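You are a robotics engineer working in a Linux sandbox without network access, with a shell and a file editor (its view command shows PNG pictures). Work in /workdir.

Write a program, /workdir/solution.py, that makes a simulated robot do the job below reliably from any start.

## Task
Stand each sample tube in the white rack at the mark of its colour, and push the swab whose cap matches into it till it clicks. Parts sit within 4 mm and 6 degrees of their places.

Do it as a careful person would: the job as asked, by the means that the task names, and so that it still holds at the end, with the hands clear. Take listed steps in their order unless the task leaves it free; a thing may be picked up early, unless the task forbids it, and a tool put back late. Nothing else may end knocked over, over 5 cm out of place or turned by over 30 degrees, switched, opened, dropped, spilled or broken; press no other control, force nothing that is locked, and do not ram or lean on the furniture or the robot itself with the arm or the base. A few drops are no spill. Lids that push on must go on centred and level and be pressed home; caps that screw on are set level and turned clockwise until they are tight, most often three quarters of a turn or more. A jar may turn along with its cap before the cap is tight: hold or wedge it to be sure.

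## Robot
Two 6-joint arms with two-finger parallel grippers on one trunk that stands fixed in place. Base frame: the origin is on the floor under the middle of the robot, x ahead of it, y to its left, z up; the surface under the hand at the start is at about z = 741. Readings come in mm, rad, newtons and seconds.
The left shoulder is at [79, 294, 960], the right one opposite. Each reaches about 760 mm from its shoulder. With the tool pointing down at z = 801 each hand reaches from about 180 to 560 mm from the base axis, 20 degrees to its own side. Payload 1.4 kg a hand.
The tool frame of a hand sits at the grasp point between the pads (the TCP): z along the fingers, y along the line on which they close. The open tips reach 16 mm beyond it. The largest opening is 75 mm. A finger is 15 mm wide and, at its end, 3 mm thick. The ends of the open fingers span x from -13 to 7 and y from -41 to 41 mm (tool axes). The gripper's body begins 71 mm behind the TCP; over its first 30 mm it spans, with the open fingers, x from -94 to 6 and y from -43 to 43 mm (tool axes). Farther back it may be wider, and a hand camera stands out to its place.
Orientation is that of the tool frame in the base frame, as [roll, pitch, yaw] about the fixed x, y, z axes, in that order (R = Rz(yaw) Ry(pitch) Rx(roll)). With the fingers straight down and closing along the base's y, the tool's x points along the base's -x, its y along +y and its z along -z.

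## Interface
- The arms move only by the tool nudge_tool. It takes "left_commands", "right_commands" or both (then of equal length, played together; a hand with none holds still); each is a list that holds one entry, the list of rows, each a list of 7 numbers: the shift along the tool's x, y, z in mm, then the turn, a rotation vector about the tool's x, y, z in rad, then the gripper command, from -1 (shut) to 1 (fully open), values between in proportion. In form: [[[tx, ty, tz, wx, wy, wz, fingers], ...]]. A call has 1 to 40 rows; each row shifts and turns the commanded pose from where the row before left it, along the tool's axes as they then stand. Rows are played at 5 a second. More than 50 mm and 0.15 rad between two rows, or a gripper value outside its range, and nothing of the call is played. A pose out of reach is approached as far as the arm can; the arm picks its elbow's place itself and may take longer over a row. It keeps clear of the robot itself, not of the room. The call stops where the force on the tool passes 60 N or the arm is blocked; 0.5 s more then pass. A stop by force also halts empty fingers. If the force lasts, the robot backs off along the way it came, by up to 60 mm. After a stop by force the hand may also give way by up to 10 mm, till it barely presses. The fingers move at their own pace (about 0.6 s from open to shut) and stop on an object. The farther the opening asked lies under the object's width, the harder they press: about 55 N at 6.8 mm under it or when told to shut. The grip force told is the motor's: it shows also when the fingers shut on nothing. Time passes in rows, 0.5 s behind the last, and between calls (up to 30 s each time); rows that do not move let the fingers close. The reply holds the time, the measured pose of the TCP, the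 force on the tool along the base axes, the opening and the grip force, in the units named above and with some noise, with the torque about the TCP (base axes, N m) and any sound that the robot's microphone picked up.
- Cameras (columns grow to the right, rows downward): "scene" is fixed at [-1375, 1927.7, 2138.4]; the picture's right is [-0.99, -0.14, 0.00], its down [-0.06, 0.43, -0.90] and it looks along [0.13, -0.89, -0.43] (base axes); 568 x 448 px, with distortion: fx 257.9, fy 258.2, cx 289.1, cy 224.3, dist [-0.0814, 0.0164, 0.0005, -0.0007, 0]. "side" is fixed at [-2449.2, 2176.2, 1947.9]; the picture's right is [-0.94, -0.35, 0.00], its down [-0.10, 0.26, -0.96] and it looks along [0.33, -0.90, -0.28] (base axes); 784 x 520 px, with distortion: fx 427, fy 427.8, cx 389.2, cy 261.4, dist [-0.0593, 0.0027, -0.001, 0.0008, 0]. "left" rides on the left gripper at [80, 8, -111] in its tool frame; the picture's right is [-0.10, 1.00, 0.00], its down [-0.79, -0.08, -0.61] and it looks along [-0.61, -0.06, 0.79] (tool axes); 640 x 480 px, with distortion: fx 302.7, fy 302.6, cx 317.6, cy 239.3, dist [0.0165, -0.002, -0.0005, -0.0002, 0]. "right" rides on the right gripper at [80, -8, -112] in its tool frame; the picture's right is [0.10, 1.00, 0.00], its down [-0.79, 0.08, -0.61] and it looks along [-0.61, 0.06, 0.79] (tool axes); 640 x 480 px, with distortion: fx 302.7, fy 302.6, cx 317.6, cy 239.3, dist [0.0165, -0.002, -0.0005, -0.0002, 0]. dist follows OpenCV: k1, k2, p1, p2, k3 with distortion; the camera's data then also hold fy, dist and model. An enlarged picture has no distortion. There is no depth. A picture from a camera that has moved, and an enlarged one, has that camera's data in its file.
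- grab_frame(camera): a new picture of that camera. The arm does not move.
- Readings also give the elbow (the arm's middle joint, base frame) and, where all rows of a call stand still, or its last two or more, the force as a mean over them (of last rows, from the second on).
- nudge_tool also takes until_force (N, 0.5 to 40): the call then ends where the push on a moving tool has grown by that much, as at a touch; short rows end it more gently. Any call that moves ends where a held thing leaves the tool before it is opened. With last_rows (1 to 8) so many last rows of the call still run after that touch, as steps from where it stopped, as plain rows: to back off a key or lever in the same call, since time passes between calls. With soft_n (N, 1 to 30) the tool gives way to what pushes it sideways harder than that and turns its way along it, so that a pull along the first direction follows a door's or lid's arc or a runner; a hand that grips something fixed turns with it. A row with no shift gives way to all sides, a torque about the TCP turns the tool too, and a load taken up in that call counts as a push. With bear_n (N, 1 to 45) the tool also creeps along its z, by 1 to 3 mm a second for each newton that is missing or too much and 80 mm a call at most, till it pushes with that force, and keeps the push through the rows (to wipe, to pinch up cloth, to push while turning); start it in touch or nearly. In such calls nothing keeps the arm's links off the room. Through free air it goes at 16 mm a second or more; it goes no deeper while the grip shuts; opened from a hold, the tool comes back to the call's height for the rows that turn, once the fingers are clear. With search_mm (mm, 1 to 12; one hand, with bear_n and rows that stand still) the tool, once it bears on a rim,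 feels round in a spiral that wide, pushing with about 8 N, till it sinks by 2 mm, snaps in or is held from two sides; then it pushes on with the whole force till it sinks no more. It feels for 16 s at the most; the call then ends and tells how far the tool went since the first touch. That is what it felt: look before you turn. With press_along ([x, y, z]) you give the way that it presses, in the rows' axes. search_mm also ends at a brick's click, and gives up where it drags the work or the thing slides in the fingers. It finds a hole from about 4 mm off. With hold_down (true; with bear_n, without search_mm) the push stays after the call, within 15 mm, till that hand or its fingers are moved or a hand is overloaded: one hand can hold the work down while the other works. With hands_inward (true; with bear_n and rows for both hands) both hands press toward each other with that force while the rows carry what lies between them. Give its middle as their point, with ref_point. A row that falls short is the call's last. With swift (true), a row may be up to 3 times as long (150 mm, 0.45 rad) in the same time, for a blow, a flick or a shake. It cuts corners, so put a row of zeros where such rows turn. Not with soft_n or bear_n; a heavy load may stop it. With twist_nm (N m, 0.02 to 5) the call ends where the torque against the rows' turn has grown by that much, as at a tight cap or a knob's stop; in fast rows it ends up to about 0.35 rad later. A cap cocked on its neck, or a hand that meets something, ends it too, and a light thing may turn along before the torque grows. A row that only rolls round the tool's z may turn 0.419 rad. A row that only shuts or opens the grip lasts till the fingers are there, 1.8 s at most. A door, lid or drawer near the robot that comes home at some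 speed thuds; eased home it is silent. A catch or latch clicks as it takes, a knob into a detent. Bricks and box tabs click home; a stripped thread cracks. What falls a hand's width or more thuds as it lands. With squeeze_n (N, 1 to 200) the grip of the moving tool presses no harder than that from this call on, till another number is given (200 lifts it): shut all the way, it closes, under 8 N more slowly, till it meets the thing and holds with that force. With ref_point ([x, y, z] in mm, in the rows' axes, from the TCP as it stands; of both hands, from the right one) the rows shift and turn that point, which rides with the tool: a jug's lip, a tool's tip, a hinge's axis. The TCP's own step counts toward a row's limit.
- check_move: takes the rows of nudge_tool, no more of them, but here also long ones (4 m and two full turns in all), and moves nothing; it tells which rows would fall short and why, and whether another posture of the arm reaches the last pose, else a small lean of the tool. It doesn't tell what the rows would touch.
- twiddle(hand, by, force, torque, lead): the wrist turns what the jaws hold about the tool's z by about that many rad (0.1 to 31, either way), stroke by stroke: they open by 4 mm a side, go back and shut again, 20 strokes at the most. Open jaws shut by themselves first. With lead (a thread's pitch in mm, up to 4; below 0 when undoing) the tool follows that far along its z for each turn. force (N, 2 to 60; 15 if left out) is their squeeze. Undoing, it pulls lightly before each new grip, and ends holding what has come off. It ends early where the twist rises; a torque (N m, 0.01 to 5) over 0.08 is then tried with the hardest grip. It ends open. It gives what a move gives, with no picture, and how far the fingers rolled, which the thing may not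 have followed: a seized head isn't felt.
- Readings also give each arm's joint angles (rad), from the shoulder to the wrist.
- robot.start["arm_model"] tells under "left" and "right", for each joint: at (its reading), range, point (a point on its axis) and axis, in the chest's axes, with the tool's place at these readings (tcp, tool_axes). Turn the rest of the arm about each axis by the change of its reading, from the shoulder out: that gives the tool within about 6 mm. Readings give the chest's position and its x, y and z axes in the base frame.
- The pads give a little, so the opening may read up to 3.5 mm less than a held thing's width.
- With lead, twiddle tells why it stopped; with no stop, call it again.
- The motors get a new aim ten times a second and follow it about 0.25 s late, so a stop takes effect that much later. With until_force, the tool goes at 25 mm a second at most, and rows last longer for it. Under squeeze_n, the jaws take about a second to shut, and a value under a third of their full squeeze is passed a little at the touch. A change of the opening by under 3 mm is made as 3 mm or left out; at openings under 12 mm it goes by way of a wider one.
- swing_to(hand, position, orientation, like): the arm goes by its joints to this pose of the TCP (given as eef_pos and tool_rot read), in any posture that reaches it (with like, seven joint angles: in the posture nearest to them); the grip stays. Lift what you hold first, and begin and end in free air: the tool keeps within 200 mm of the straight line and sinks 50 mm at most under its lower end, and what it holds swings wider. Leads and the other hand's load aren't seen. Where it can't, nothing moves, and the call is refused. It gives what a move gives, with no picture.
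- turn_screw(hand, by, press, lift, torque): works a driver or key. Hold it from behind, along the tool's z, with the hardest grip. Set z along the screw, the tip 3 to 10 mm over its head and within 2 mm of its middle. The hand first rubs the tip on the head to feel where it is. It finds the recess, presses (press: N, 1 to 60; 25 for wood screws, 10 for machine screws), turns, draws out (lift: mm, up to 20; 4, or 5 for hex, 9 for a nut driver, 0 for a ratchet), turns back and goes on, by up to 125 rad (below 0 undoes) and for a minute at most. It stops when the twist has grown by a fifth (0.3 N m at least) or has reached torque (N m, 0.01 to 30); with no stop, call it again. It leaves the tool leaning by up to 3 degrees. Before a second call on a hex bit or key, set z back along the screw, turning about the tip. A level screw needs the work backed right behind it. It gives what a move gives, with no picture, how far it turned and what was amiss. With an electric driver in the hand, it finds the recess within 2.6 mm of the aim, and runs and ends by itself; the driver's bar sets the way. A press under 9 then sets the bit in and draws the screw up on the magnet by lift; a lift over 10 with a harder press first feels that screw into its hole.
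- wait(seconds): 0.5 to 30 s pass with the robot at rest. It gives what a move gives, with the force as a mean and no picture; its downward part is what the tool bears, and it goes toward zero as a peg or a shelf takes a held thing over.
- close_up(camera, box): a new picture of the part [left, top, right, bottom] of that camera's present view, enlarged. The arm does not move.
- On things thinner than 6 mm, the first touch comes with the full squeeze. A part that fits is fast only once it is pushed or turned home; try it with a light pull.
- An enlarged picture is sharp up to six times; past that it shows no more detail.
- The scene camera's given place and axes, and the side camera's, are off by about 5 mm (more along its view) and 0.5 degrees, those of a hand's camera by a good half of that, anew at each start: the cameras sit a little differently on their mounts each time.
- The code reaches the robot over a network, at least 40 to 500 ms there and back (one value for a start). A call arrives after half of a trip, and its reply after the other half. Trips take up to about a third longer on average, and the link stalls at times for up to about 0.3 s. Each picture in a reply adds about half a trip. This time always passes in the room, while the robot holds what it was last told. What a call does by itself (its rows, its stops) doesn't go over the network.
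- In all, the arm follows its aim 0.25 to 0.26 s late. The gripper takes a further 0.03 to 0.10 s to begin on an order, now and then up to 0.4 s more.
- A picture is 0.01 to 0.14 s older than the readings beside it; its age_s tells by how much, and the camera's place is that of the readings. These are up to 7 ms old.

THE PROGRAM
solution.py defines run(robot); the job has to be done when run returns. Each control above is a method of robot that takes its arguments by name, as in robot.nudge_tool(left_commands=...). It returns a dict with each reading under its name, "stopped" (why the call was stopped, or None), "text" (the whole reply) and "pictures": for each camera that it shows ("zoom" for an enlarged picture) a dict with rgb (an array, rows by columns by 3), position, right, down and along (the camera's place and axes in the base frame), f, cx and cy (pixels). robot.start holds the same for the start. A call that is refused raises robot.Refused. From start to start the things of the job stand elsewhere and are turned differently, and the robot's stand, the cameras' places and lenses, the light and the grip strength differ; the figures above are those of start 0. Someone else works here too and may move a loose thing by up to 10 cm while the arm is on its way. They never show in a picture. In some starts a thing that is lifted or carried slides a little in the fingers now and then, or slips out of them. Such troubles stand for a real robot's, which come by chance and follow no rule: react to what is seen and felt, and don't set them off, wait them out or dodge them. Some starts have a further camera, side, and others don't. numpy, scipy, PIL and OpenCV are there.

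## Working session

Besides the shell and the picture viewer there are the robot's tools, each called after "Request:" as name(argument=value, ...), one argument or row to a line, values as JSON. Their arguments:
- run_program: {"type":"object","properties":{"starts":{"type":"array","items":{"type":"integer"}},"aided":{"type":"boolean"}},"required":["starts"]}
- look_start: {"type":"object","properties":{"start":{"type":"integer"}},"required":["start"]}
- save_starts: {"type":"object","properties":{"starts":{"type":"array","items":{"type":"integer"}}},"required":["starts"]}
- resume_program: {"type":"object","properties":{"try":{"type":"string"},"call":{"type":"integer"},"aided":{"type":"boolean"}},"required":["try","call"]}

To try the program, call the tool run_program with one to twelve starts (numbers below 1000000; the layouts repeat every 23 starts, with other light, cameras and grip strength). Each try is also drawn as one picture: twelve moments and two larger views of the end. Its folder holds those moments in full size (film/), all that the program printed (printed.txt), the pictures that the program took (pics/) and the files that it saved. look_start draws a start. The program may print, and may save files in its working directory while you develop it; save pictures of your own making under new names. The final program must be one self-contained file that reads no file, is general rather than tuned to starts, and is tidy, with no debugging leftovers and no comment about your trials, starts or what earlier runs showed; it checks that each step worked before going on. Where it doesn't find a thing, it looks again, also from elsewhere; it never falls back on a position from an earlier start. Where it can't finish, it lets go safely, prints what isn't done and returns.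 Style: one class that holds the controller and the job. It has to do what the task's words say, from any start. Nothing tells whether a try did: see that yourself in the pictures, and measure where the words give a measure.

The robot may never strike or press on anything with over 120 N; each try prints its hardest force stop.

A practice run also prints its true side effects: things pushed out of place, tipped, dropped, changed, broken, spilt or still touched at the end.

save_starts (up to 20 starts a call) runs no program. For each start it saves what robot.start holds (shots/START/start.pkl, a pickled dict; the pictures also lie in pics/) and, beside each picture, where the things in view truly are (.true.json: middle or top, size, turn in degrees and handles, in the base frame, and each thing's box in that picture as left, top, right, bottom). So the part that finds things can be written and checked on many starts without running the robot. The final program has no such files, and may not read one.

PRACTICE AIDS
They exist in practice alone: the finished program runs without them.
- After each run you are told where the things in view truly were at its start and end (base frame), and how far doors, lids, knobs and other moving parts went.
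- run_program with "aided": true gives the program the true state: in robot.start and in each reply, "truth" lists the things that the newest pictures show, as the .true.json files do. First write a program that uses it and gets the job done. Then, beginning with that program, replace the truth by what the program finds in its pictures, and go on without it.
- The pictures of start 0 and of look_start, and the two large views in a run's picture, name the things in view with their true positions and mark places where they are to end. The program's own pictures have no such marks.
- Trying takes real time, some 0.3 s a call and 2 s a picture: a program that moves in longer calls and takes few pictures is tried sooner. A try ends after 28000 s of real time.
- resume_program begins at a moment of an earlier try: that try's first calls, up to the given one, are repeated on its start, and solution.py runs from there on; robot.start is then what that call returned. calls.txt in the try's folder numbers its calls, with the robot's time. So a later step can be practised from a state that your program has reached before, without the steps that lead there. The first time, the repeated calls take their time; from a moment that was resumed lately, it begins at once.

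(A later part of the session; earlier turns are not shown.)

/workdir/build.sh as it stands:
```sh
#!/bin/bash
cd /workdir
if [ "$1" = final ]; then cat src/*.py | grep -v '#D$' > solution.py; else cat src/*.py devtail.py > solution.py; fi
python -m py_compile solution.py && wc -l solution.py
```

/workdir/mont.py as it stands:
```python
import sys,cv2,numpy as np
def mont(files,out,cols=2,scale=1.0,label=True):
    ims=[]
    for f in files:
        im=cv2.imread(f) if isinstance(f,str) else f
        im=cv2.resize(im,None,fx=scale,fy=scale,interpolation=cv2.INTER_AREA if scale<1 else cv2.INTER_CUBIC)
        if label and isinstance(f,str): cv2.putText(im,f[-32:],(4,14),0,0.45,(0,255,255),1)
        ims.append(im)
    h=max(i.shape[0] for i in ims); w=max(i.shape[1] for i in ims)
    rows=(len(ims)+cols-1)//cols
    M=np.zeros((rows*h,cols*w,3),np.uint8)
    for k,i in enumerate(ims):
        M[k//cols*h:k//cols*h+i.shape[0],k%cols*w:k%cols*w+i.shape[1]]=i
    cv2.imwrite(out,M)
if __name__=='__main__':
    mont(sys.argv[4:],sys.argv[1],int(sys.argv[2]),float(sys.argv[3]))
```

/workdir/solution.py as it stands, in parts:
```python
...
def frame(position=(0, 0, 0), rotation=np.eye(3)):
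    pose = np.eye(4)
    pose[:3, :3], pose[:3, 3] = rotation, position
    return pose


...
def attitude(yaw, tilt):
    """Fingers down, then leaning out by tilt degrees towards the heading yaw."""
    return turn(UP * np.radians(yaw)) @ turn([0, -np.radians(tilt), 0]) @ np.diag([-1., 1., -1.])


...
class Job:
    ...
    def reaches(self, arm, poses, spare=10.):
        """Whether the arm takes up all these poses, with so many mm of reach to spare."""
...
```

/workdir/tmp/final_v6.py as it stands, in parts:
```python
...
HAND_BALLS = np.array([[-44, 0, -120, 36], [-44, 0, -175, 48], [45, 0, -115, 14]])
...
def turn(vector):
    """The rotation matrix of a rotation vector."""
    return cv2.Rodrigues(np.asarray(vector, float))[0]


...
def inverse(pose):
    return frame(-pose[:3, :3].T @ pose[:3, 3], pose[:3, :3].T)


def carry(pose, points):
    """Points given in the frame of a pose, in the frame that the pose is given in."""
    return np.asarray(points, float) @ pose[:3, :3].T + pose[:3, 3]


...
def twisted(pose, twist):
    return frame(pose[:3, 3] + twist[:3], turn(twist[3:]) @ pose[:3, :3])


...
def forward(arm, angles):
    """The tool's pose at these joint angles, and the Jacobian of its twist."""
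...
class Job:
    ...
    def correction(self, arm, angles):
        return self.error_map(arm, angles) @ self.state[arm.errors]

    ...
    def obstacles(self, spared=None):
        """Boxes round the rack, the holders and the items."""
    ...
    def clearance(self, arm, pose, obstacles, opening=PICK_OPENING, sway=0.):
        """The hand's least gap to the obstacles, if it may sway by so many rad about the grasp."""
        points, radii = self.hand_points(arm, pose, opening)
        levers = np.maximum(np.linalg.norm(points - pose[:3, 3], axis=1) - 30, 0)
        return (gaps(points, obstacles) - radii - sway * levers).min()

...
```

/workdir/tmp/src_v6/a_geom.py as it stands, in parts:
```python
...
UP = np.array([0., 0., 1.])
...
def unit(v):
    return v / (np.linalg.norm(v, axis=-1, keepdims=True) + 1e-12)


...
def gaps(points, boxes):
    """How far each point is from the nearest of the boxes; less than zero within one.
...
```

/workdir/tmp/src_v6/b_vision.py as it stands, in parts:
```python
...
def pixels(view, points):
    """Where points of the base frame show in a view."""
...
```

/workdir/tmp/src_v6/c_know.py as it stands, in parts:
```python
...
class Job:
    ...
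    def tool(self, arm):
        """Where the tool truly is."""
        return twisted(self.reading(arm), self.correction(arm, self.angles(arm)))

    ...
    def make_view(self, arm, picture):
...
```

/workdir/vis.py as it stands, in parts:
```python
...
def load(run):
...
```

View /workdir/tmp/s.png

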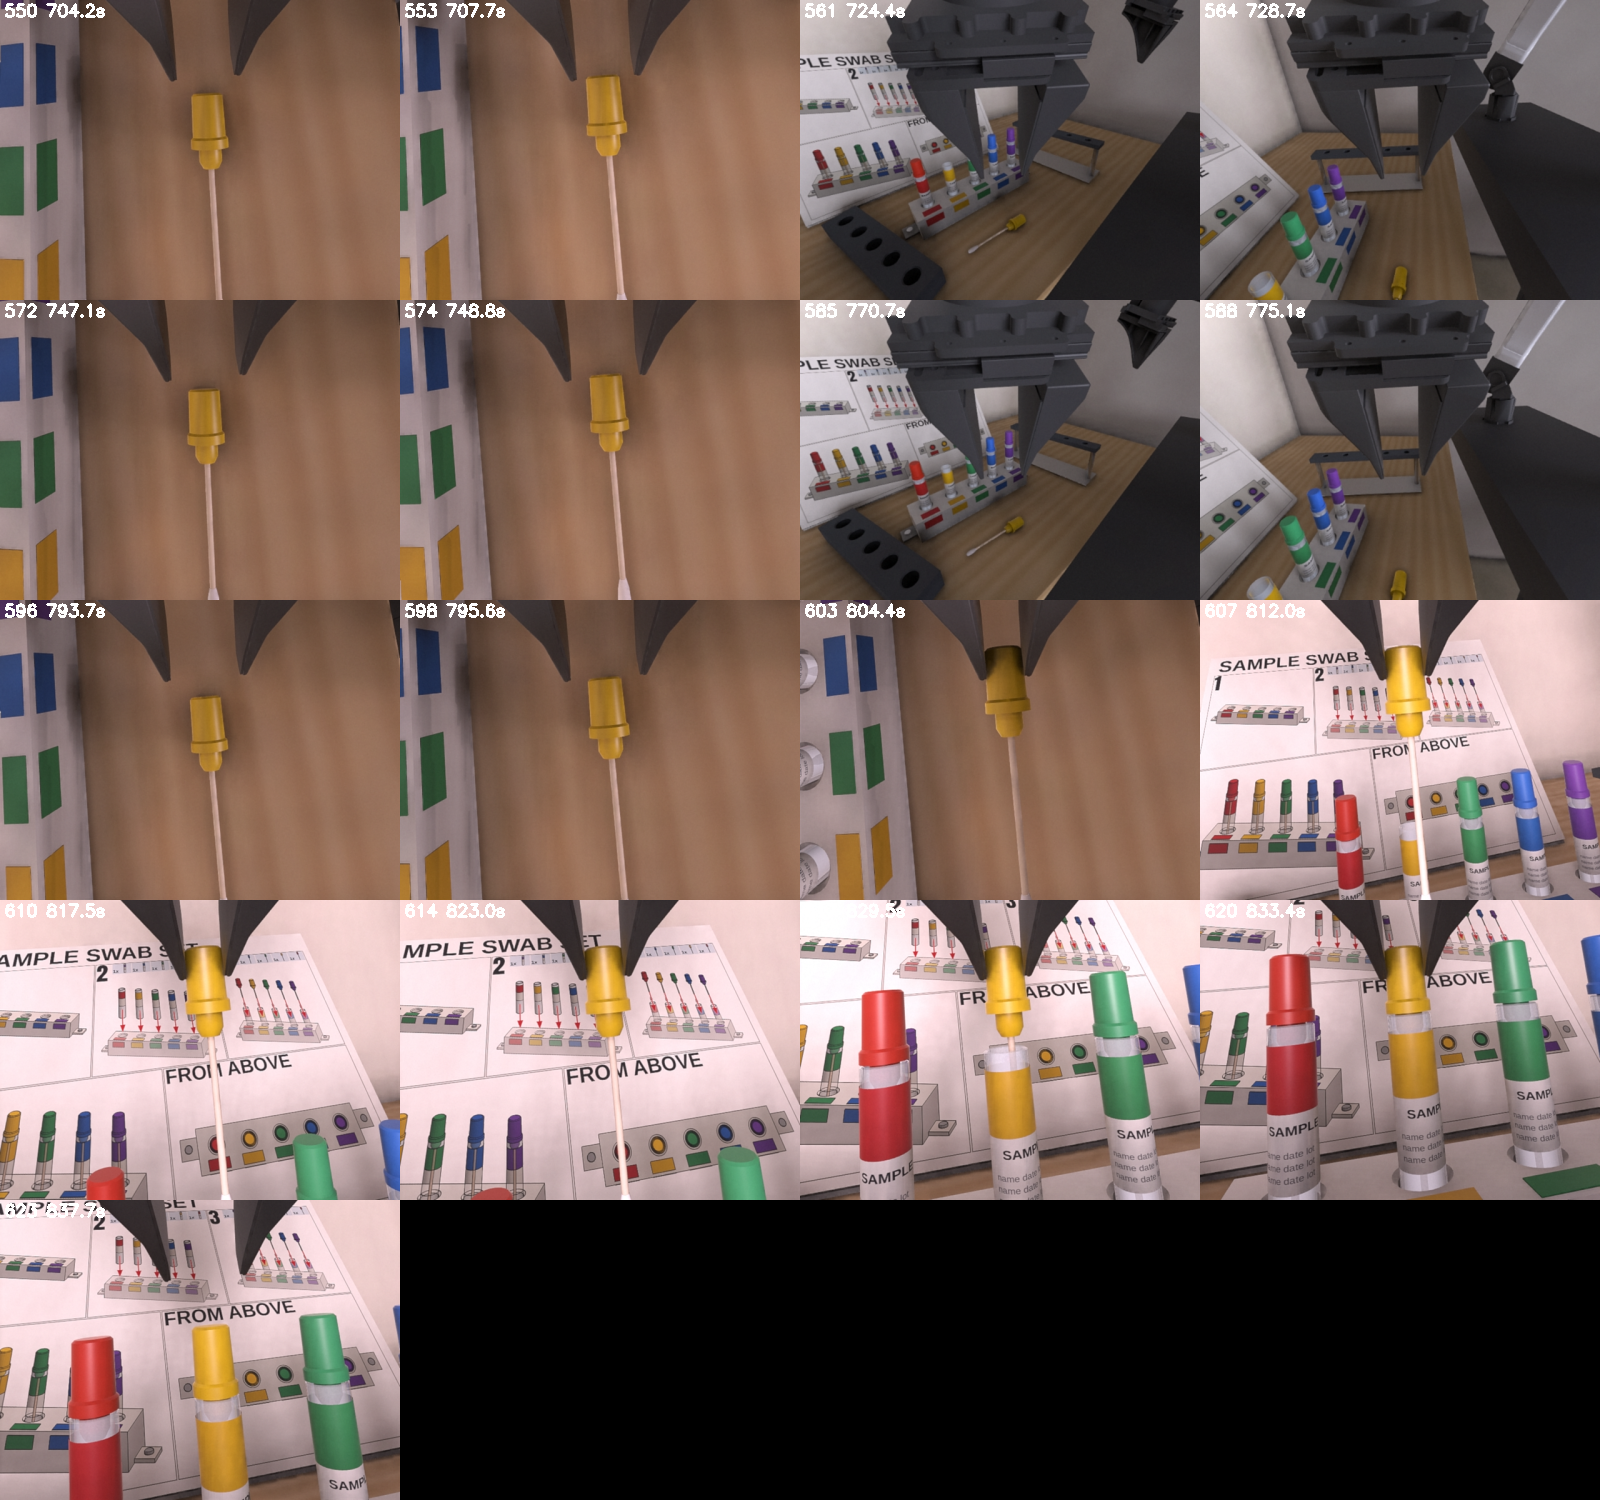

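```bash
cd /workdir && ./build.sh && cat devtail.py | head -80; cat binj.sh
```

```text
1355 solution.py

# ---- development wrapper
import pickle as _pickle, traceback as _traceback
np.set_printoptions(precision=2, suppress=True, linewidth=200)
_LOG, _NOTES, _OUT, _JOB = [], [], [], []
def note(*words, quiet=False, view=None, item=None, pose=None, free=None):
    if words[0] == 'reply':
        if not words[1] and not words[2]: return
    t = _JOB[0].reply['time_s'] if _JOB else 0
    line = f'[{len(_LOG) - 1} {t:.0f}s] ' + ' '.join(str(w) for w in words)
    _OUT.append(line)
    if view is not None: _NOTES.append(dict(call=len(_LOG) - 1, tag=words[0], kind=item.kind, colour=item.colour, pose=pose, free=free, camera=view.camera, tool=view.tool, scale=_JOB[0].scale, rack=_JOB[0].rack, order=_JOB[0].order, opening=view.opening))
class _Proxy:
    def __init__(s, robot): s.r = robot; s.start = robot.start; s.Refused = robot.Refused; s.rec('start', {}, robot.start)
    def rec(s, name, kw, o):
        d = {k: v for k, v in o.items() if k != 'pictures'}
        d['pictures'] = {c: {a: (cv2.imencode('.jpg', b[:, :, ::-1], [cv2.IMWRITE_JPEG_QUALITY, 98, cv2.IMWRITE_JPEG_SAMPLING_FACTOR, cv2.IMWRITE_JPEG_SAMPLING_FACTOR_444])[1] if a == 'rgb' else b) for a, b in p.items()} for c, p in (o.get('pictures') or {}).items() if c not in ('scene', 'side')}
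        if _JOB: d['job'] = _pickle.dumps({k: v for k, v in vars(_JOB[0]).items() if k not in ('robot', 'reply')})
        _LOG.append((name, kw, d))
    def __getattr__(s, name):
        def call(**kw):
            o = getattr(s.r, name)(**kw); s.rec(name, kw, o); return o
        return call
def run(robot):
    try:
        _JOB.append(Job(_Proxy(robot))); _JOB[0].run()
    except Exception:
        _OUT.append(_traceback.format_exc()); print(_traceback.format_exc()[-400:])
    finally:
        _pickle.dump(_LOG, open('log.pkl', 'wb')); _pickle.dump(_NOTES, open('notes.pkl', 'wb')); open('notes.txt', 'w').write('\n'.join(_OUT) + '\n')
        print('done:', sum(i.seated and (i.kind == 'tube' or i.clicked) for i in _JOB[0].items.values()), 'troubles', sum('TROUBLE' in l for l in _OUT), 'lost', sum('LOST' in l for l in _OUT))
#!/bin/bash
cd /workdir; ./build.sh; echo "NDROP,SEED=${1:-2},${2:-0}" >> solution.py; cat inject.py >> solution.py
```

Request:
run_program(
  starts=[18],
)

```text
start 18: the program ran to its end; ended at 603 s after 415 calls; force stops 0; side effects: none; picture: runs/027_start18/film.png
truly, at the start (base frame, mm): red banded tube middle [442.0, 237.0, 789.0], turned -75.0 degrees; yellow banded tube middle [311.0, 201.0, 789.0], turned -75.0 degrees; green banded tube middle [486.0, 249.0, 789.0], turned -75.0 degrees; blue banded tube middle [355.0, 213.0, 789.0], turned -75.0 degrees; purple banded tube middle [398.0, 225.0, 789.0], turned -75.0 degrees; red capped swab middle [332.0, -194.0, 798.0], turned -87.0 degrees; yellow capped swab middle [468.0, -187.0, 798.0], turned -87.0 degrees; green capped swab middle [378.0, -192.0, 798.0], turned -87.0 degrees; blue capped swab middle [287.0, -197.0, 798.0], turned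 -87.0 degrees; purple capped swab middle [423.0, -189.0, 798.0], turned -87.0 degrees; swab stand middle [378.0, -192.0, 780.0], turned -87.0 degrees; grey tube block middle [398.0, 225.0, 751.0], turned -75.0 degrees; teal swab middle [468.0, 432.0, 751.0], turned -5.0 degrees; teal swab middle [471.0, 457.0, 751.0], turned -5.0 degrees; label card middle [335.0, 535.0, 765.0], turned -95.0 degrees; sample swab leaflet middle [652.0, 76.0, 878.0], turned -94.0 degrees
truly, at the end (base frame, mm): red banded tube middle [412.0, 133.0, 790.0], turned -84.0 degrees; yellow banded tube middle [408.0, 85.0, 790.0], turned -63.0 degrees; green banded tube middle [404.0, 37.0, 790.0], turned -84.0 degrees; blue banded tube middle [400.0, -11.0, 790.0], turned -75.0 degrees; purple banded tube middle [395.0, -60.0, 790.0], turned -80.0 degrees; red capped swab middle [412.0, 133.0, 810.0], turned -64.0 degrees; yellow capped swab middle [408.0, 85.0, 810.0], turned -78.0 degrees; green capped swab middle [404.0, 37.0, 810.0], turned -92.0 degrees; blue capped swab middle [400.0, -11.0, 810.0], turned -101.0 degrees; purple capped swab middle [395.0, -60.0, 810.0], turned -94.0 degrees; label card middle [335.0, 535.0, 765.0], turned -95.0 degrees; label block middle [350.0, 533.0, 750.0], turned -95.0 degrees; grey tube block middle [401.0, 223.0, 751.0], turned -74.0 degrees; swab stand middle [378.0, -192.0, 780.0], turned -87.0 degrees; swab rest middle [475.0, 507.0, 743.0], turned -95.0 degrees
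done: 10 troubles 0 lost 0
```

```bash
cd /workdir && ls runs/026_start18/pics | grep -E "^(5|6)[0-9][0-9]_" | grep png | sed -n 1,40p | tr '\n' ' '; cat > probe.py <<'E'
import numpy as np
def run(robot):
    s=robot.start
    h='left' if s['left_eef_pos'][2]<s['right_eef_pos'][2] else 'right'
    def pr(o):
        print(o['text'].split('\n')[0][:200], o.get('stopped'), {k[len(h)+1:]:v for k,v in o.items() if k.startswith(h) and 'joint' not in k and 'elbow' not in k})
        print([l for l in o['text'].split('\n') if 'stop' in l])
    print(h); pr(s)
    robot.close_up(camera=h,box=[144,0,496,264])
    pr(robot.nudge_tool(**{h+'_commands':[[[0,0,0,0,0,0,-1]]*7]},squeeze_n=50))
    robot.close_up(camera=h,box=[144,0,496,264])
    pr(robot.nudge_tool(**{h+'_commands':[[[0,0,-5,0,0,0,-1]]*7]}))
    robot.close_up(camera=h,box=[144,0,496,264])
E
cp probe.py solution.py
```

```text
517_zoom.png 521_zoom.png 541_zoom.png 546_zoom.png 560_left.png 563_left.png 572_zoom.png 575_zoom.png 586_left.png 589_left.png 598_zoom.png 601_zoom.png 609_left.png 612_left.png 621_zoom.png 623_zoom.png 635_left.png 638_left.png 646_zoom.png 648_zoom.png 653_zoom.png 658_zoom.png 661_zoom.png 665_zoom.png 668_zoom.png 671_zoom.png 674_zoom.png 677_zoom.png 680_zoom.png 691_zoom.png 695_zoom.png 
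```

Request:
resume_program(
  try="026_start18",
  call=533,
)

```text
start 18: the program ran to its end; ended at 673 s after 5 calls; force stops 0; side effects: none; picture: runs/028_start18/film.png
truly, at the start (base frame, mm): red banded tube middle [442.0, 237.0, 789.0], turned -75.0 degrees; yellow banded tube middle [311.0, 201.0, 789.0], turned -75.0 degrees; green banded tube middle [486.0, 249.0, 789.0], turned -75.0 degrees; blue banded tube middle [355.0, 213.0, 789.0], turned -75.0 degrees; purple banded tube middle [398.0, 225.0, 789.0], turned -75.0 degrees; red capped swab middle [332.0, -194.0, 798.0], turned -87.0 degrees; yellow capped swab middle [468.0, -187.0, 798.0], turned -87.0 degrees; green capped swab middle [378.0, -192.0, 798.0], turned -87.0 degrees; blue capped swab middle [287.0, -197.0, 798.0], turned -87.0 degrees; purple capped swab middle [423.0, -189.0, 798.0], turned -87.0 degrees; swab stand middle [378.0, -192.0, 780.0], turned -87.0 degrees; grey tube block middle [398.0, 225.0, 751.0], turned -75.0 degrees; teal swab middle [468.0, 432.0, 751.0], turned -5.0 degrees; teal swab middle [471.0, 457.0, 751.0], turned -5.0 degrees; label card middle [335.0, 535.0, 765.0], turned -95.0 degrees; sample swab leaflet middle [652.0, 76.0, 878.0], turned -94.0 degrees
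truly, at the end (base frame, mm): red banded tube middle [413.0, 133.0, 790.0], turned -81.0 degrees; yellow banded tube middle [408.0, 85.0, 790.0], turned -63.0 degrees; green banded tube middle [403.0, 36.0, 790.0], turned -84.0 degrees; blue banded tube middle [399.0, -12.0, 790.0], turned -71.0 degrees; purple banded tube middle [395.0, -61.0, 790.0], turned -80.0 degrees; yellow capped swab middle [296.0, 70.0, 746.0], turned 173.0 degrees; green capped swab middle [404.0, 36.0, 811.0], turned -96.0 degrees; purple capped swab middle [395.0, -61.0, 811.0], turned -94.0 degrees; swab stand middle [378.0, -192.0, 780.0], turned -87.0 degrees; grey tube block middle [401.0, 224.0, 751.0], turned -74.0 degrees; sample swab leaflet middle [652.0, 76.0, 878.0], turned -94.0 degrees
left
time_s: 667.9 stopped in row 10 (left hand): the force on the tool changed by as much as was asked; the commanded pose now lies on the row's line, as far along as the tool got {'eef_pos': [276.9, -17.3, 766.2], 'tool_rot': [2.775, -0.45, 1.585], 'ft_force': [-2.9, 2.9, 8.0], 'torque': [-0.02, -0.05, 0.0], 'gripper_width': 29.1, 'finger_force': 0.1}
['stops so far: 1', "stopped in row 10 (left hand): the force on the tool changed by as much as was asked; the commanded pose now lies on the row's line, as far along as the tool got"]
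time_s: 670.8 None {'eef_pos': [276.8, -18.2, 765.7], 'tool_rot': [2.773, -0.445, 1.587], 'ft_force': [-1.7, -0.5, 6.1], 'mean force': [-2.44, -0.73, 6.77], 'torque': [-0.05, -0.04, 0.02], 'gripper_width': 0.0, 'finger_force': 33.2}
['stops so far: 1']
time_s: 672.9 None {'eef_pos': [267.5, -26.5, 787.8], 'tool_rot': [2.782, -0.473, 1.581], 'ft_force': [0.2, 1.5, -0.2], 'torque': [-0.04, -0.03, -0.05], 'gripper_width': 0.0, 'finger_force': 33.7}
['stops so far: 1']
```

```bash
cd /workdir && ls runs/028_start18/pics; python - <<'E'
import cv2,glob,numpy as np
ps=sorted(glob.glob('runs/028_start18/pics/*zoom.png'))[-3:]
cv2.imwrite('tmp/s.png',np.hstack([cv2.resize(cv2.imread(p),(560,420))[::-1,::-1] for p in ps]))
E
```

```text
582_zoom.json
582_zoom.png
584_zoom.json
584_zoom.png
586_zoom.json
586_zoom.png
```

View /workdir/tmp/s.png

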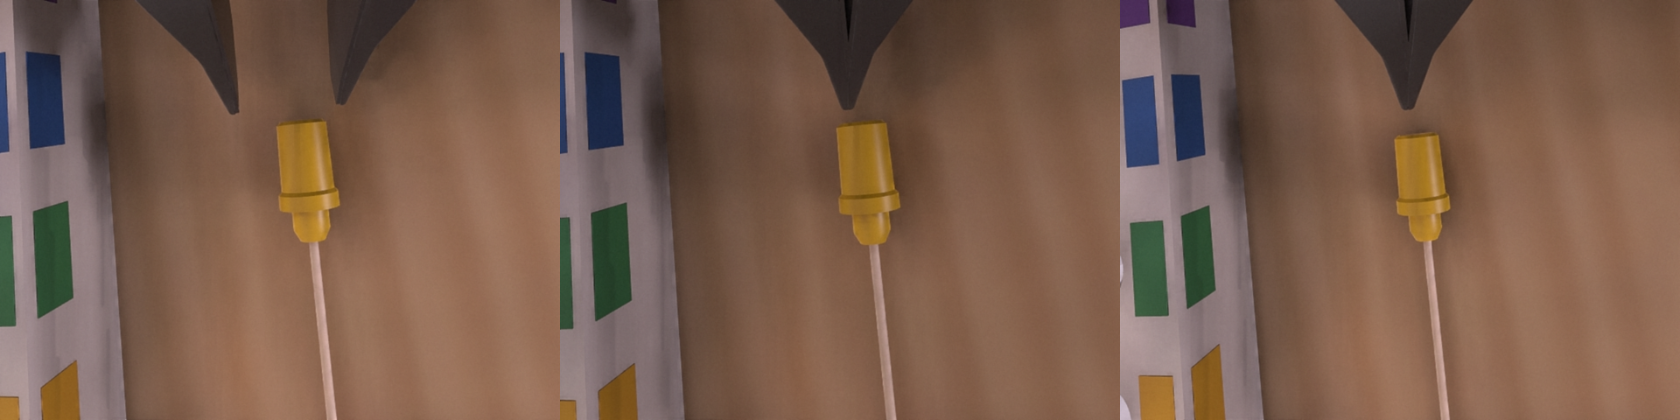

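```bash
cd /workdir && cat > probe.py <<'E'
import numpy as np
def run(robot):
    s=robot.start
    h='left'
    def pr(o):
        print(o['time_s'], o.get('stopped'), *[o[h+'_'+k] for k in ('eef_pos','tool_rot','ft_force','torque','joint angles')])
    pr(s)
    g=29.4/37.5-1
    robot.close_up(camera=h,box=[144,0,496,264])
    for i in range(7):
        pr(robot.nudge_tool(**{h+'_commands':[[[0,0,2.5,0,0,0,g]]*2+[[0,0,0,0,0,0,g]]]}))
        robot.close_up(camera=h,box=[144,0,496,264])
    robot.grab_frame(camera='right')
E
cp probe.py solution.py; python - <<'E'
import json,numpy as np
from scipy.spatial.transform import Rotation as R
np.set_printoptions(precision=3,suppress=True)
for n in (541,546,572,575,598,601,621,623,646,648,653):
    j=json.load(open(f'runs/026_start18/pics/{n}_zoom.json'))
    print(n,j.get('position'),j.get('along'))
E
```

```text
541 [232.3, -10.3, 918.1] [0.2016, -0.1619, -0.966]
546 [241.3, 6.8, 904.4] [0.2082, -0.1815, -0.9611]
572 [238.5, -3.3, 919.8] [0.1979, -0.1598, -0.9671]
575 [241.5, 1.5, 908.9] [0.1989, -0.1634, -0.9663]
598 [240.8, 4.5, 921.4] [0.1962, -0.2229, -0.9549]
601 [241.8, 8.6, 907.2] [0.1997, -0.195, -0.9603]
621 [240.2, -4.2, 920.0] [0.1993, -0.1599, -0.9669]
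623 [241.6, 1.0, 911.8] [0.2039, -0.1448, -0.9682]
646 [239.0, -0.4, 923.5] [0.1929, -0.2031, -0.96]
648 [244.1, 9.4, 906.6] [0.193, -0.2049, -0.9595]
653 [244.7, 8.1, 935.2] [0.1918, -0.2031, -0.9602]
```

Request:
resume_program(
  try="026_start18",
  call=532,
)

```text
start 18: the program ran to its end; ended at 675 s after 16 calls; force stops 0; side effects: swab stand is still touched; picture: runs/029_start18/film.png
truly, at the start (base frame, mm): red banded tube middle [442.0, 237.0, 789.0], turned -75.0 degrees; yellow banded tube middle [311.0, 201.0, 789.0], turned -75.0 degrees; green banded tube middle [486.0, 249.0, 789.0], turned -75.0 degrees; blue banded tube middle [355.0, 213.0, 789.0], turned -75.0 degrees; purple banded tube middle [398.0, 225.0, 789.0], turned -75.0 degrees; red capped swab middle [332.0, -194.0, 798.0], turned -87.0 degrees; yellow capped swab middle [468.0, -187.0, 798.0], turned -87.0 degrees; green capped swab middle [378.0, -192.0, 798.0], turned -87.0 degrees; blue capped swab middle [287.0, -197.0, 798.0], turned -87.0 degrees; purple capped swab middle [423.0, -189.0, 798.0], turned -87.0 degrees; swab stand middle [378.0, -192.0, 780.0], turned -87.0 degrees; grey tube block middle [398.0, 225.0, 751.0], turned -75.0 degrees; teal swab middle [468.0, 432.0, 751.0], turned -5.0 degrees; teal swab middle [471.0, 457.0, 751.0], turned -5.0 degrees; label card middle [335.0, 535.0, 765.0], turned -95.0 degrees; sample swab leaflet middle [652.0, 76.0, 878.0], turned -94.0 degrees
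truly, at the end (base frame, mm): red banded tube middle [413.0, 133.0, 790.0], turned -81.0 degrees; yellow banded tube middle [408.0, 85.0, 790.0], turned -63.0 degrees; green banded tube middle [403.0, 36.0, 790.0], turned -84.0 degrees; blue banded tube middle [399.0, -12.0, 790.0], turned -71.0 degrees; purple banded tube middle [395.0, -61.0, 790.0], turned -80.0 degrees; yellow capped swab middle [296.0, 70.0, 746.0], turned 173.0 degrees; green capped swab middle [404.0, 36.0, 811.0], turned -96.0 degrees; purple capped swab middle [395.0, -61.0, 811.0], turned -94.0 degrees; swab stand middle [378.0, -192.0, 780.0], turned -87.0 degrees; grey tube block middle [401.0, 224.0, 751.0], turned -74.0 degrees; sample swab leaflet middle [652.0, 76.0, 878.0], turned -94.0 degrees
665.2 None [273.8, -10.3, 769.5] [2.809, -0.506, 1.581] [-5.5, 1.9, 12.0] [-0.14, 0.02, -0.01] [1.21, 1.129, 0.0, 1.168, 1.211, 2.054, -0.346]
666.5 None [274.3, -9.4, 765.8] [2.805, -0.503, 1.583] [-7.2, 1.1, 12.4] [-0.15, 0.02, 0.02] [1.21, 1.131, 0.0, 1.18, 1.194, 2.056, -0.346]
667.9 None [275.1, -9.6, 763.7] [2.798, -0.494, 1.586] [-7.2, -2.5, 13.3] [-0.16, 0.01, 0.04] [1.208, 1.127, 0.0, 1.194, 1.173, 2.058, -0.346]
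669.1 None [276.1, -9.5, 761.2] [2.793, -0.485, 1.59] [-9.0, -2.7, 15.2] [-0.11, 0.0, 0.07] [1.206, 1.124, 0.0, 1.208, 1.152, 2.061, -0.346]
670.5 None [276.9, -9.3, 759.8] [2.791, -0.482, 1.588] [-9.4, -3.3, 18.0] [-0.13, -0.02, 0.06] [1.204, 1.122, 0.0, 1.216, 1.14, 2.061, -0.351]
671.8 None [278.2, -8.6, 758.8] [2.791, -0.484, 1.583] [-11.8, -2.9, 19.7] [-0.07, 0.04, 0.04] [1.203, 1.122, 0.0, 1.22, 1.133, 2.065, -0.358]
673.1 None [279.0, -8.4, 756.9] [2.789, -0.478, 1.581] [-12.6, -4.4, 21.2] [-0.06, 0.02, 0.07] [1.201, 1.121, 0.0, 1.229, 1.119, 2.066, -0.363]
674.4 None [280.2, -8.5, 754.6] [2.785, -0.471, 1.578] [-13.7, -4.1, 24.8] [-0.05, 0.0, 0.07] [1.199, 1.117, 0.0, 1.243, 1.098, 2.068, -0.368]
```

```bash
cd /workdir && ls runs/029_start18/film runs/029_start18/pics | tr '\n' ' '
```

```text
runs/029_start18/film: 00_0s.png 01_29s.png 02_52s.png 03_90s.png 04_124s.png 05_161s.png 06_203s.png 07_259s.png 08_320s.png 09_447s.png 10_556s.png 11_675s.png  runs/029_start18/pics: 581_zoom.json 581_zoom.png 583_zoom.json 583_zoom.png 585_zoom.json 585_zoom.png 587_zoom.json 587_zoom.png 589_zoom.json 589_zoom.png 591_zoom.json 591_zoom.png 593_zoom.json 593_zoom.png 595_zoom.json 595_zoom.png 596_right.json 596_right.png 
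```

View /workdir/runs/029_start18/film.png

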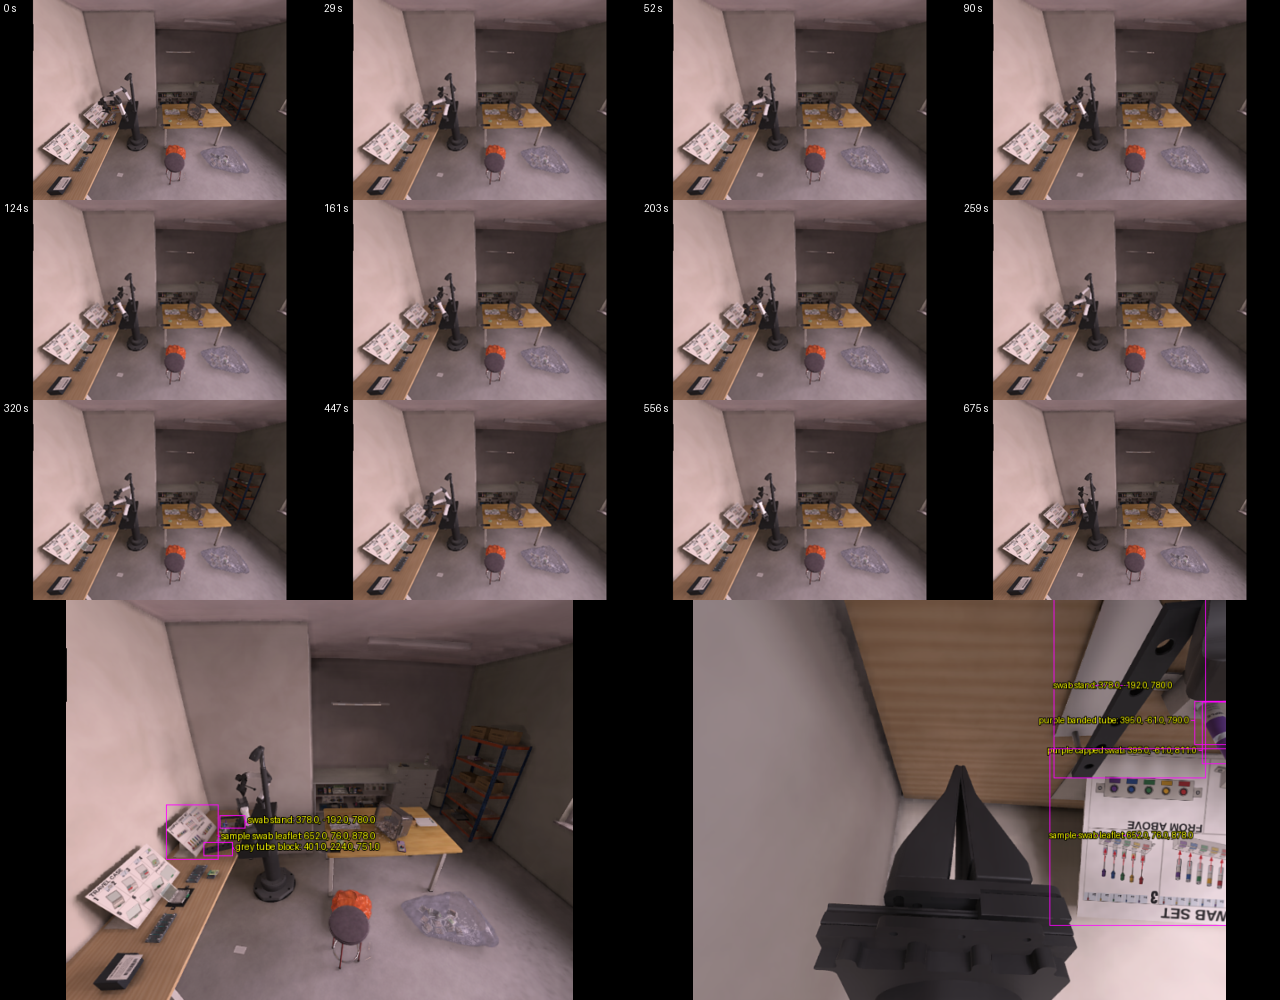

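```bash
cd /workdir && cat off.py | head -30; cat > t60.py <<'E'
import pickle,numpy as np
exec(open('tmp/final_v6.py').read())
np.set_printoptions(precision=2,suppress=True,linewidth=200)
L=pickle.load(open('runs/027_start18/log.pkl','rb'))
J=Job.__new__(Job); vars(J).update(pickle.loads(L[-1][2]['job'])); J.reply=L[-1][2]
arm=J.arms[0]
q=np.array([1.199, 1.117, 1.243, 1.098, 2.068, -0.368])
def joints(arm,angles):
    rotation, offset, axes, points = np.eye(3), np.zeros(3), [], []
    for axis, point, angle in zip(arm.axes, arm.points, angles - arm.zero):
        axes.append(rotation @ axis); points.append(rotation @ point + offset)
        rotation = rotation @ turn(axis * angle); offset = points[-1] - rotation @ point
    return np.array(points),np.array(axes)
P,A=joints(arm,q); T=forward(arm,q)[0]
print(T); print(P); print(carry(inverse(T),P)); print(A@T[:3,:3])
c=J.correction(arm,q); print('corr',c[:3],np.degrees(c[3:]))
TT=twisted(T,c); print(TT); print(carry(TT@inverse(T),P)); print(carry(TT,HAND_BALLS[:,:3]))
print(J.table,J.scale); print(J.obstacles()[:11]); print(J.clearance(arm,TT,J.obstacles(),29))
E
python t60.py
```

```text
import pickle, sys, time
from mont import mont
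import glob
exec(compile(''.join(open(f).read() for f in sorted(glob.glob('src/*.py'))),'all.py','exec'))
np.set_printoptions(precision=2, suppress=True, linewidth=170)
def readpose(o,h): return frame(o[h+'_eef_pos'],Rotation.from_euler('xyz',o[h+'_tool_rot']).as_matrix())
def campose(pic): return frame(pic['position'],Rotation.from_matrix(np.transpose([pic['right'],pic['down'],pic['along']])).as_matrix())
def decode(pic):
    rgb=pic['rgb']
    return cv2.imdecode(rgb,1)[:,:,::-1] if rgb.ndim<3 else rgb
def loadv(run):
    L=pickle.load(open(f'runs/{run}/log.pkl','rb')); out=[]; last=None; mount={}
    for i,(n,kw,o) in enumerate(L):
        if 'left_eef_pos' in o: last=o
        for c,pic in o['pictures'].items():
            if c in('scene','side'): continue
            h=kw.get('camera',c)
            if i==0: mount[h]=inverse(readpose(o,h))@campose(pic); f0=pic['f']
            v=SimpleNamespace(image=np.float32(decode(pic)),focal=np.array([pic['f'],pic.get('fy',pic['f'])]),centre=np.array([pic['cx'],pic['cy']]),dist=np.array(pic.get('dist',np.zeros(5)),float),
               camera=campose(pic),zoom=max(1,pic['f']/f0) if c=='zoom' else 1,opening=last[h+'_gripper_width'],masked=True,hand=h,call=i,o=last)
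            v.tool=v.camera@inverse(mount[h]); out.append(v)
    return L,out
def draw(v,outline,scale,pose,im=None,col=(255,255,0),k=1):
    if im is None: im=cv2.resize(np.uint8(v.image[:,:,::-1]),None,fx=k,fy=k,interpolation=cv2.INTER_CUBIC)
    e=outline(carry(inverse(pose),v.camera[:3,3])/scale); P=carry(pose,scale*e[:,:3])
    for u,ok in zip(pixels(v,P),in_sight(v,P)):
        cv2.circle(im,tuple(np.round(((u+.5)*k-.5)*16).astype(int).tolist()),16,col if ok else (0,0,255),-1,cv2.LINE_AA,4)
    return im
def build(*parts):
    exec(''.join(open(f'src/{p}.py').read() for p in parts),globals())
[[ -0.01   0.94   0.35 280.21]
 [  0.89  -0.15   0.43  -8.18]
 [  0.45   0.31  -0.84 754.64]
 [  0.     0.     0.     1.  ]]
[[  59.9   300.1   918.9 ]
 [  67.13  281.46  959.8 ]
 [ 153.3    60.4  1075.51]
 [ 231.52 -140.05  943.87]
 [ 236.82 -153.53  861.25]
 [ 235.33 -103.51  844.01]]
[[ 351.04 -201.81  -81.23]
 [ 352.92 -179.51 -120.88]
 [ 207.66  -29.57 -282.43]
 [ -31.32   32.88 -231.31]
 [ -80.84   14.18 -166.24]
 [ -44.06   -0.07 -130.95]]
[[-0.45 -0.31  0.84]
 [ 0.32  0.82  0.48]
 [ 0.32  0.82  0.48]
 [ 0.32  0.82  0.48]
 [-0.93  0.36 -0.  ]
 [-0.   -0.   -1.  ]]
corr [ 3.09 21.24  6.35] [2.99 0.42 4.01]
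[[ -0.07   0.95   0.31 283.3 ]
 [  0.86  -0.1    0.49  13.05]
 [  0.5    0.3   -0.81 760.98]
 [  0.     0.     0.     1.  ]]
[[  43.55  296.2   942.38]
 [  52.43  276.02  982.21]
 [ 154.85   55.83 1085.69]
 [ 245.64 -131.54  943.3 ]
 [ 251.12 -140.31  860.06]
 [ 245.99  -89.69  845.48]]
[[ 249.4   -84.24  836.63]
 [ 232.53 -111.41  881.37]
 [ 245.05   -4.89  877.02]]
733.2019150730117 1.0855672634201896
[[ 394.42   43.1    -0.06   28.22  124.84    0.    776.62]
 [ 431.34  239.59   -2.76   29.31   26.05    1.    765.77]
 [ 301.94  199.54    0.34   29.31   26.05    1.    765.77]
 [ 477.51  254.     -2.84   29.31   26.05    1.    765.77]
 [ 346.59  215.35    0.16   29.31   26.05    1.    765.77]
 [ 387.54  221.87   -2.98   29.31   26.05    1.    765.77]
 [ 329.05 -193.54   -3.08   29.31   15.2     1.    825.48]
 [ 463.52 -183.91    3.03   29.31   15.2     1.    825.48]
 [ 373.91 -190.34   -3.07   29.31   15.2     1.    825.48]
 [ 284.55 -196.09    0.06   29.31   15.2     1.    825.48]
 [ 418.62 -178.74   -0.11   29.31   15.2     1.    825.48]]
44.32480797362541
```

```bash
cd /workdir && cat >> t60.py <<'E'
stand=np.array([[378,-192,np.radians(3),118,15,0,826.]])
for q in ([1.21, 1.129, 1.168, 1.211, 2.054, -0.346],[1.199, 1.117, 1.243, 1.098, 2.068, -0.368]):
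    q=np.array(q); P,A=joints(arm,q); T=forward(arm,q)[0]; TT=twisted(T,J.correction(arm,q))
    W=carry(TT,[-44,0,-166]); a=TT[:3,:3]@T[:3,:3].T@A[4]
    print(W,a,unit(np.cross(np.cross(W-arm.shoulder,UP),TT[:3,2])),[(d,round(gaps((W+d*a)[None],J.obstacles())[0]),round(gaps((W+d*a)[None],stand)[0])) for d in (0,20,40,50,60,70,80)])
# pictures that show the other wrist
import glob
best=[]
for r in glob.glob('runs/02[347]_*/log.pkl'):
    L=pickle.load(open(r,'rb')); last=None
    for i,(n,kw,o) in enumerate(L):
        if 'left_eef_pos' in o: last=o
        if n=='grab_frame' and i>12:
            J=Job.__new__(Job); vars(J).update(pickle.loads(L[-1][2]['job'])); J.reply=last
            k=int(kw['camera']=='right'); pic=dict(o['pictures'][kw['camera']]); raw=pic['rgb']; pic['rgb']=np.zeros((480,640,3))
            v=J.make_view(J.arms[k],pic); other=J.arms[1-k]; TT=J.tool(other); W=carry(TT,[-44,0,-166])
            a=unit(np.cross(np.cross(W-other.shoulder,UP),TT[:3,2])); u=pixels(v,W+np.outer([0,40,80],a))
            m=min(u.min(),(np.array([640,480])-u).min())
            if m>10 and carry(inverse(v.camera),W)[2]>0: best.append((m,r,i,raw,u,carry(inverse(v.camera),W)[2]))
best.sort(key=lambda b:-b[0]); ims=[]
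for m,r,i,raw,u,d in best[:6]:
    print(m,r,i,d); im=cv2.resize(cv2.imdecode(raw,1),None,fx=3,fy=3,interpolation=cv2.INTER_CUBIC); im=np.uint8(255*(im/255)**0.6)
    for p in u: cv2.circle(im,tuple((p*3).astype(int).tolist()),3,(0,0,255),-1)
    ims.append(cv2.getRectSubPix(im,(450,450),tuple((u[0]*3).tolist())))
while len(ims)%3: ims.append(0*ims[0])
if ims: cv2.imwrite('tmp/s.png',np.vstack([np.hstack(ims[i:i+3]) for i in range(0,len(ims),3)]))
E
python t60.py | tail -9
```

```text
 [ 387.54  221.87   -2.98   29.31   26.05    1.    765.77]
 [ 329.05 -193.54   -3.08   29.31   15.2     1.    825.48]
 [ 463.52 -183.91    3.03   29.31   15.2     1.    825.48]
 [ 373.91 -190.34   -3.07   29.31   15.2     1.    825.48]
 [ 284.55 -196.09    0.06   29.31   15.2     1.    825.48]
 [ 418.62 -178.74   -0.11   29.31   15.2     1.    825.48]]
44.32480797362541
[ 233.11 -114.36  886.62] [ 0.39 -0.83 -0.41] [ 0.35 -0.84 -0.42] [(0, 93, 95), (20, 75, 76), (40, 57, 58), (50, 48, 49), (60, 41, 41), (70, 34, 34), (80, 29, 28)]
[ 235.29 -106.96  874.05] [ 0.4  -0.84 -0.36] [ 0.37 -0.85 -0.38] [(0, 91, 93), (20, 72, 74), (40, 53, 55), (50, 45, 46), (60, 36, 37), (70, 28, 29), (80, 21, 21)]Traceback (most recent call last):
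  File "/workdir/t60.py", line 35, in <module>
    a=unit(np.cross(np.cross(W-other.shoulder,UP),TT[:3,2])); u=pixels(v,W+np.outer([0,40,80],a))
                               ^^^^^^^^^^^^^^
AttributeError: 'types.SimpleNamespace' object has no attribute 'shoulder'
```

View /workdir/tmp/s.png

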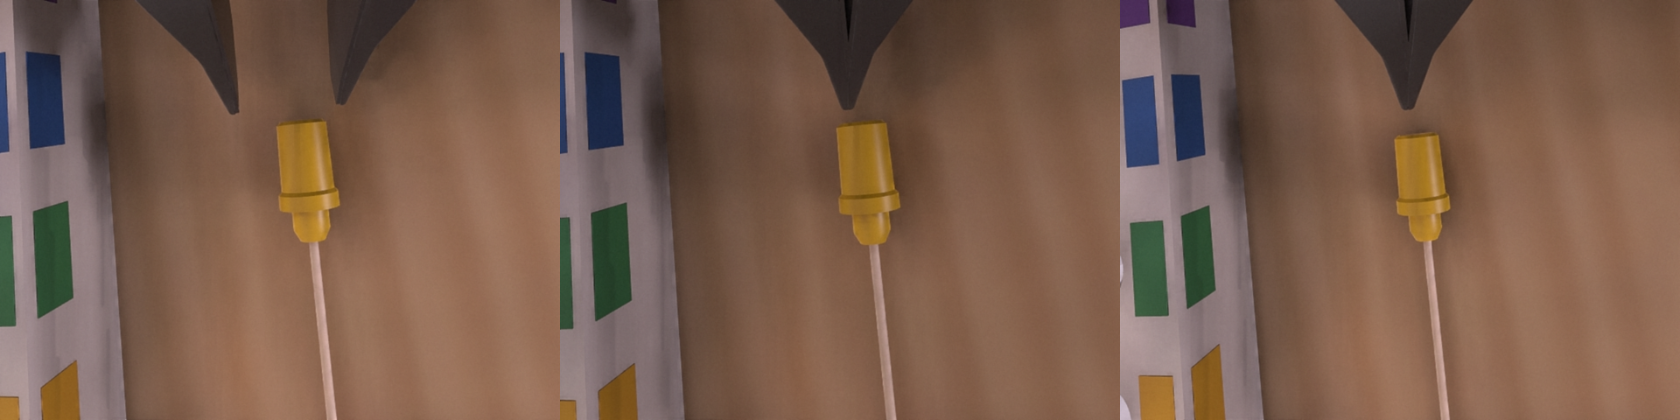

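```bash
cd /workdir && sed -i 's/W-other.shoulder/W-other.points[0]/' t60.py && python t60.py | tail -6
```

```text
 [ 373.91 -190.34   -3.07   29.31   15.2     1.    825.48]
 [ 284.55 -196.09    0.06   29.31   15.2     1.    825.48]
 [ 418.62 -178.74   -0.11   29.31   15.2     1.    825.48]]
44.32480797362541
[ 233.11 -114.36  886.62] [ 0.39 -0.83 -0.41] [ 0.35 -0.84 -0.42] [(0, 93, 95), (20, 75, 76), (40, 57, 58), (50, 48, 49), (60, 41, 41), (70, 34, 34), (80, 29, 28)]
[ 235.29 -106.96  874.05] [ 0.4  -0.84 -0.36] [ 0.37 -0.85 -0.38] [(0, 91, 93), (20, 72, 74), (40, 53, 55), (50, 45, 46), (60, 36, 37), (70, 28, 29), (80, 21, 21)]
```

View /workdir/tmp/s.png

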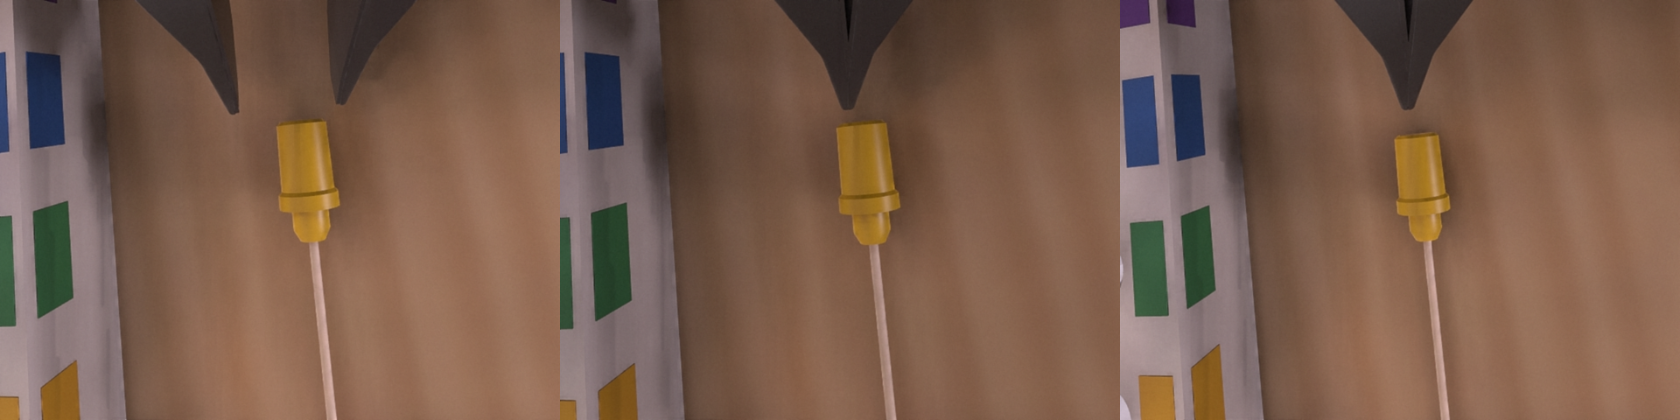

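```bash
cd /workdir && cat > t61.py <<'E'
import pickle,numpy as np
exec(open('tmp/final_v6.py').read())
np.set_printoptions(precision=2,suppress=True,linewidth=200)
L=pickle.load(open('runs/027_start18/log.pkl','rb'))
J=Job.__new__(Job); vars(J).update(pickle.loads(L[-1][2]['job'])); J.reply=L[-1][2]
arm=J.arms[1]; tgt=np.array([245,-125,870.]); out=[]
for pos in ([330,-380,900],[500,-330,900],[540,-200,920]):
    best=[]
    for yaw,tilt in product(range(30,180,10),range(0,70,10)):
        T=frame(pos,attitude(yaw,tilt))
        if J.reaches(arm,[T]): best.append((unit(carry(inverse(T@arm.mount),tgt))[2],yaw,tilt))
    b=max(best); print(pos,b); out.append((pos,Rotation.from_matrix(attitude(*b[1:])).as_euler('xyz').round(3).tolist()))
open('solution.py','w').write(f'''
def run(robot):
    for p,o in {out}:
        try:
            robot.swing_to(hand='right',position=p,orientation=o); robot.grab_frame(camera='right')
        except robot.Refused as e: print(str(e)[:150])
''')
E
python t61.py
```

```text
[330, -380, 900] (np.float64(0.9581504999795617), 80, 40)
[500, -330, 900] (np.float64(0.8596047105699856), 110, 10)
[540, -200, 920] (np.float64(0.6219686140600867), 90, 50)
```

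Request:
resume_program(
  try="026_start18",
  call=532,
)

```text
start 18: the program ran to its end; ended at 669 s after 6 calls; force stops 0; side effects: swab stand is still touched; picture: runs/030_start18/film.png
truly, at the start (base frame, mm): red banded tube middle [442.0, 237.0, 789.0], turned -75.0 degrees; yellow banded tube middle [311.0, 201.0, 789.0], turned -75.0 degrees; green banded tube middle [486.0, 249.0, 789.0], turned -75.0 degrees; blue banded tube middle [355.0, 213.0, 789.0], turned -75.0 degrees; purple banded tube middle [398.0, 225.0, 789.0], turned -75.0 degrees; red capped swab middle [332.0, -194.0, 798.0], turned -87.0 degrees; yellow capped swab middle [468.0, -187.0, 798.0], turned -87.0 degrees; green capped swab middle [378.0, -192.0, 798.0], turned -87.0 degrees; blue capped swab middle [287.0, -197.0, 798.0], turned -87.0 degrees; purple capped swab middle [423.0, -189.0, 798.0], turned -87.0 degrees; swab stand middle [378.0, -192.0, 780.0], turned -87.0 degrees; grey tube block middle [398.0, 225.0, 751.0], turned -75.0 degrees; teal swab middle [468.0, 432.0, 751.0], turned -5.0 degrees; teal swab middle [471.0, 457.0, 751.0], turned -5.0 degrees; label card middle [335.0, 535.0, 765.0], turned -95.0 degrees; sample swab leaflet middle [652.0, 76.0, 878.0], turned -94.0 degrees
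truly, at the end (base frame, mm): red banded tube middle [413.0, 133.0, 790.0], turned -81.0 degrees; yellow banded tube middle [408.0, 85.0, 790.0], turned -63.0 degrees; green banded tube middle [403.0, 36.0, 790.0], turned -84.0 degrees; blue banded tube middle [399.0, -12.0, 790.0], turned -71.0 degrees; purple banded tube middle [395.0, -61.0, 790.0], turned -80.0 degrees; red capped swab middle [413.0, 133.0, 811.0], turned -66.0 degrees; yellow capped swab middle [296.0, 70.0, 746.0], turned 173.0 degrees; green capped swab middle [404.0, 36.0, 811.0], turned -96.0 degrees; blue capped swab middle [399.0, -11.0, 811.0], turned -103.0 degrees; purple capped swab middle [395.0, -61.0, 811.0], turned -94.0 degrees; swab stand middle [378.0, -192.0, 780.0], turned -87.0 degrees; grey tube block middle [401.0, 224.0, 751.0], turned -74.0 degrees; sample swab leaflet middle [652.0, 76.0, 878.0], turned -94.0 degrees
```

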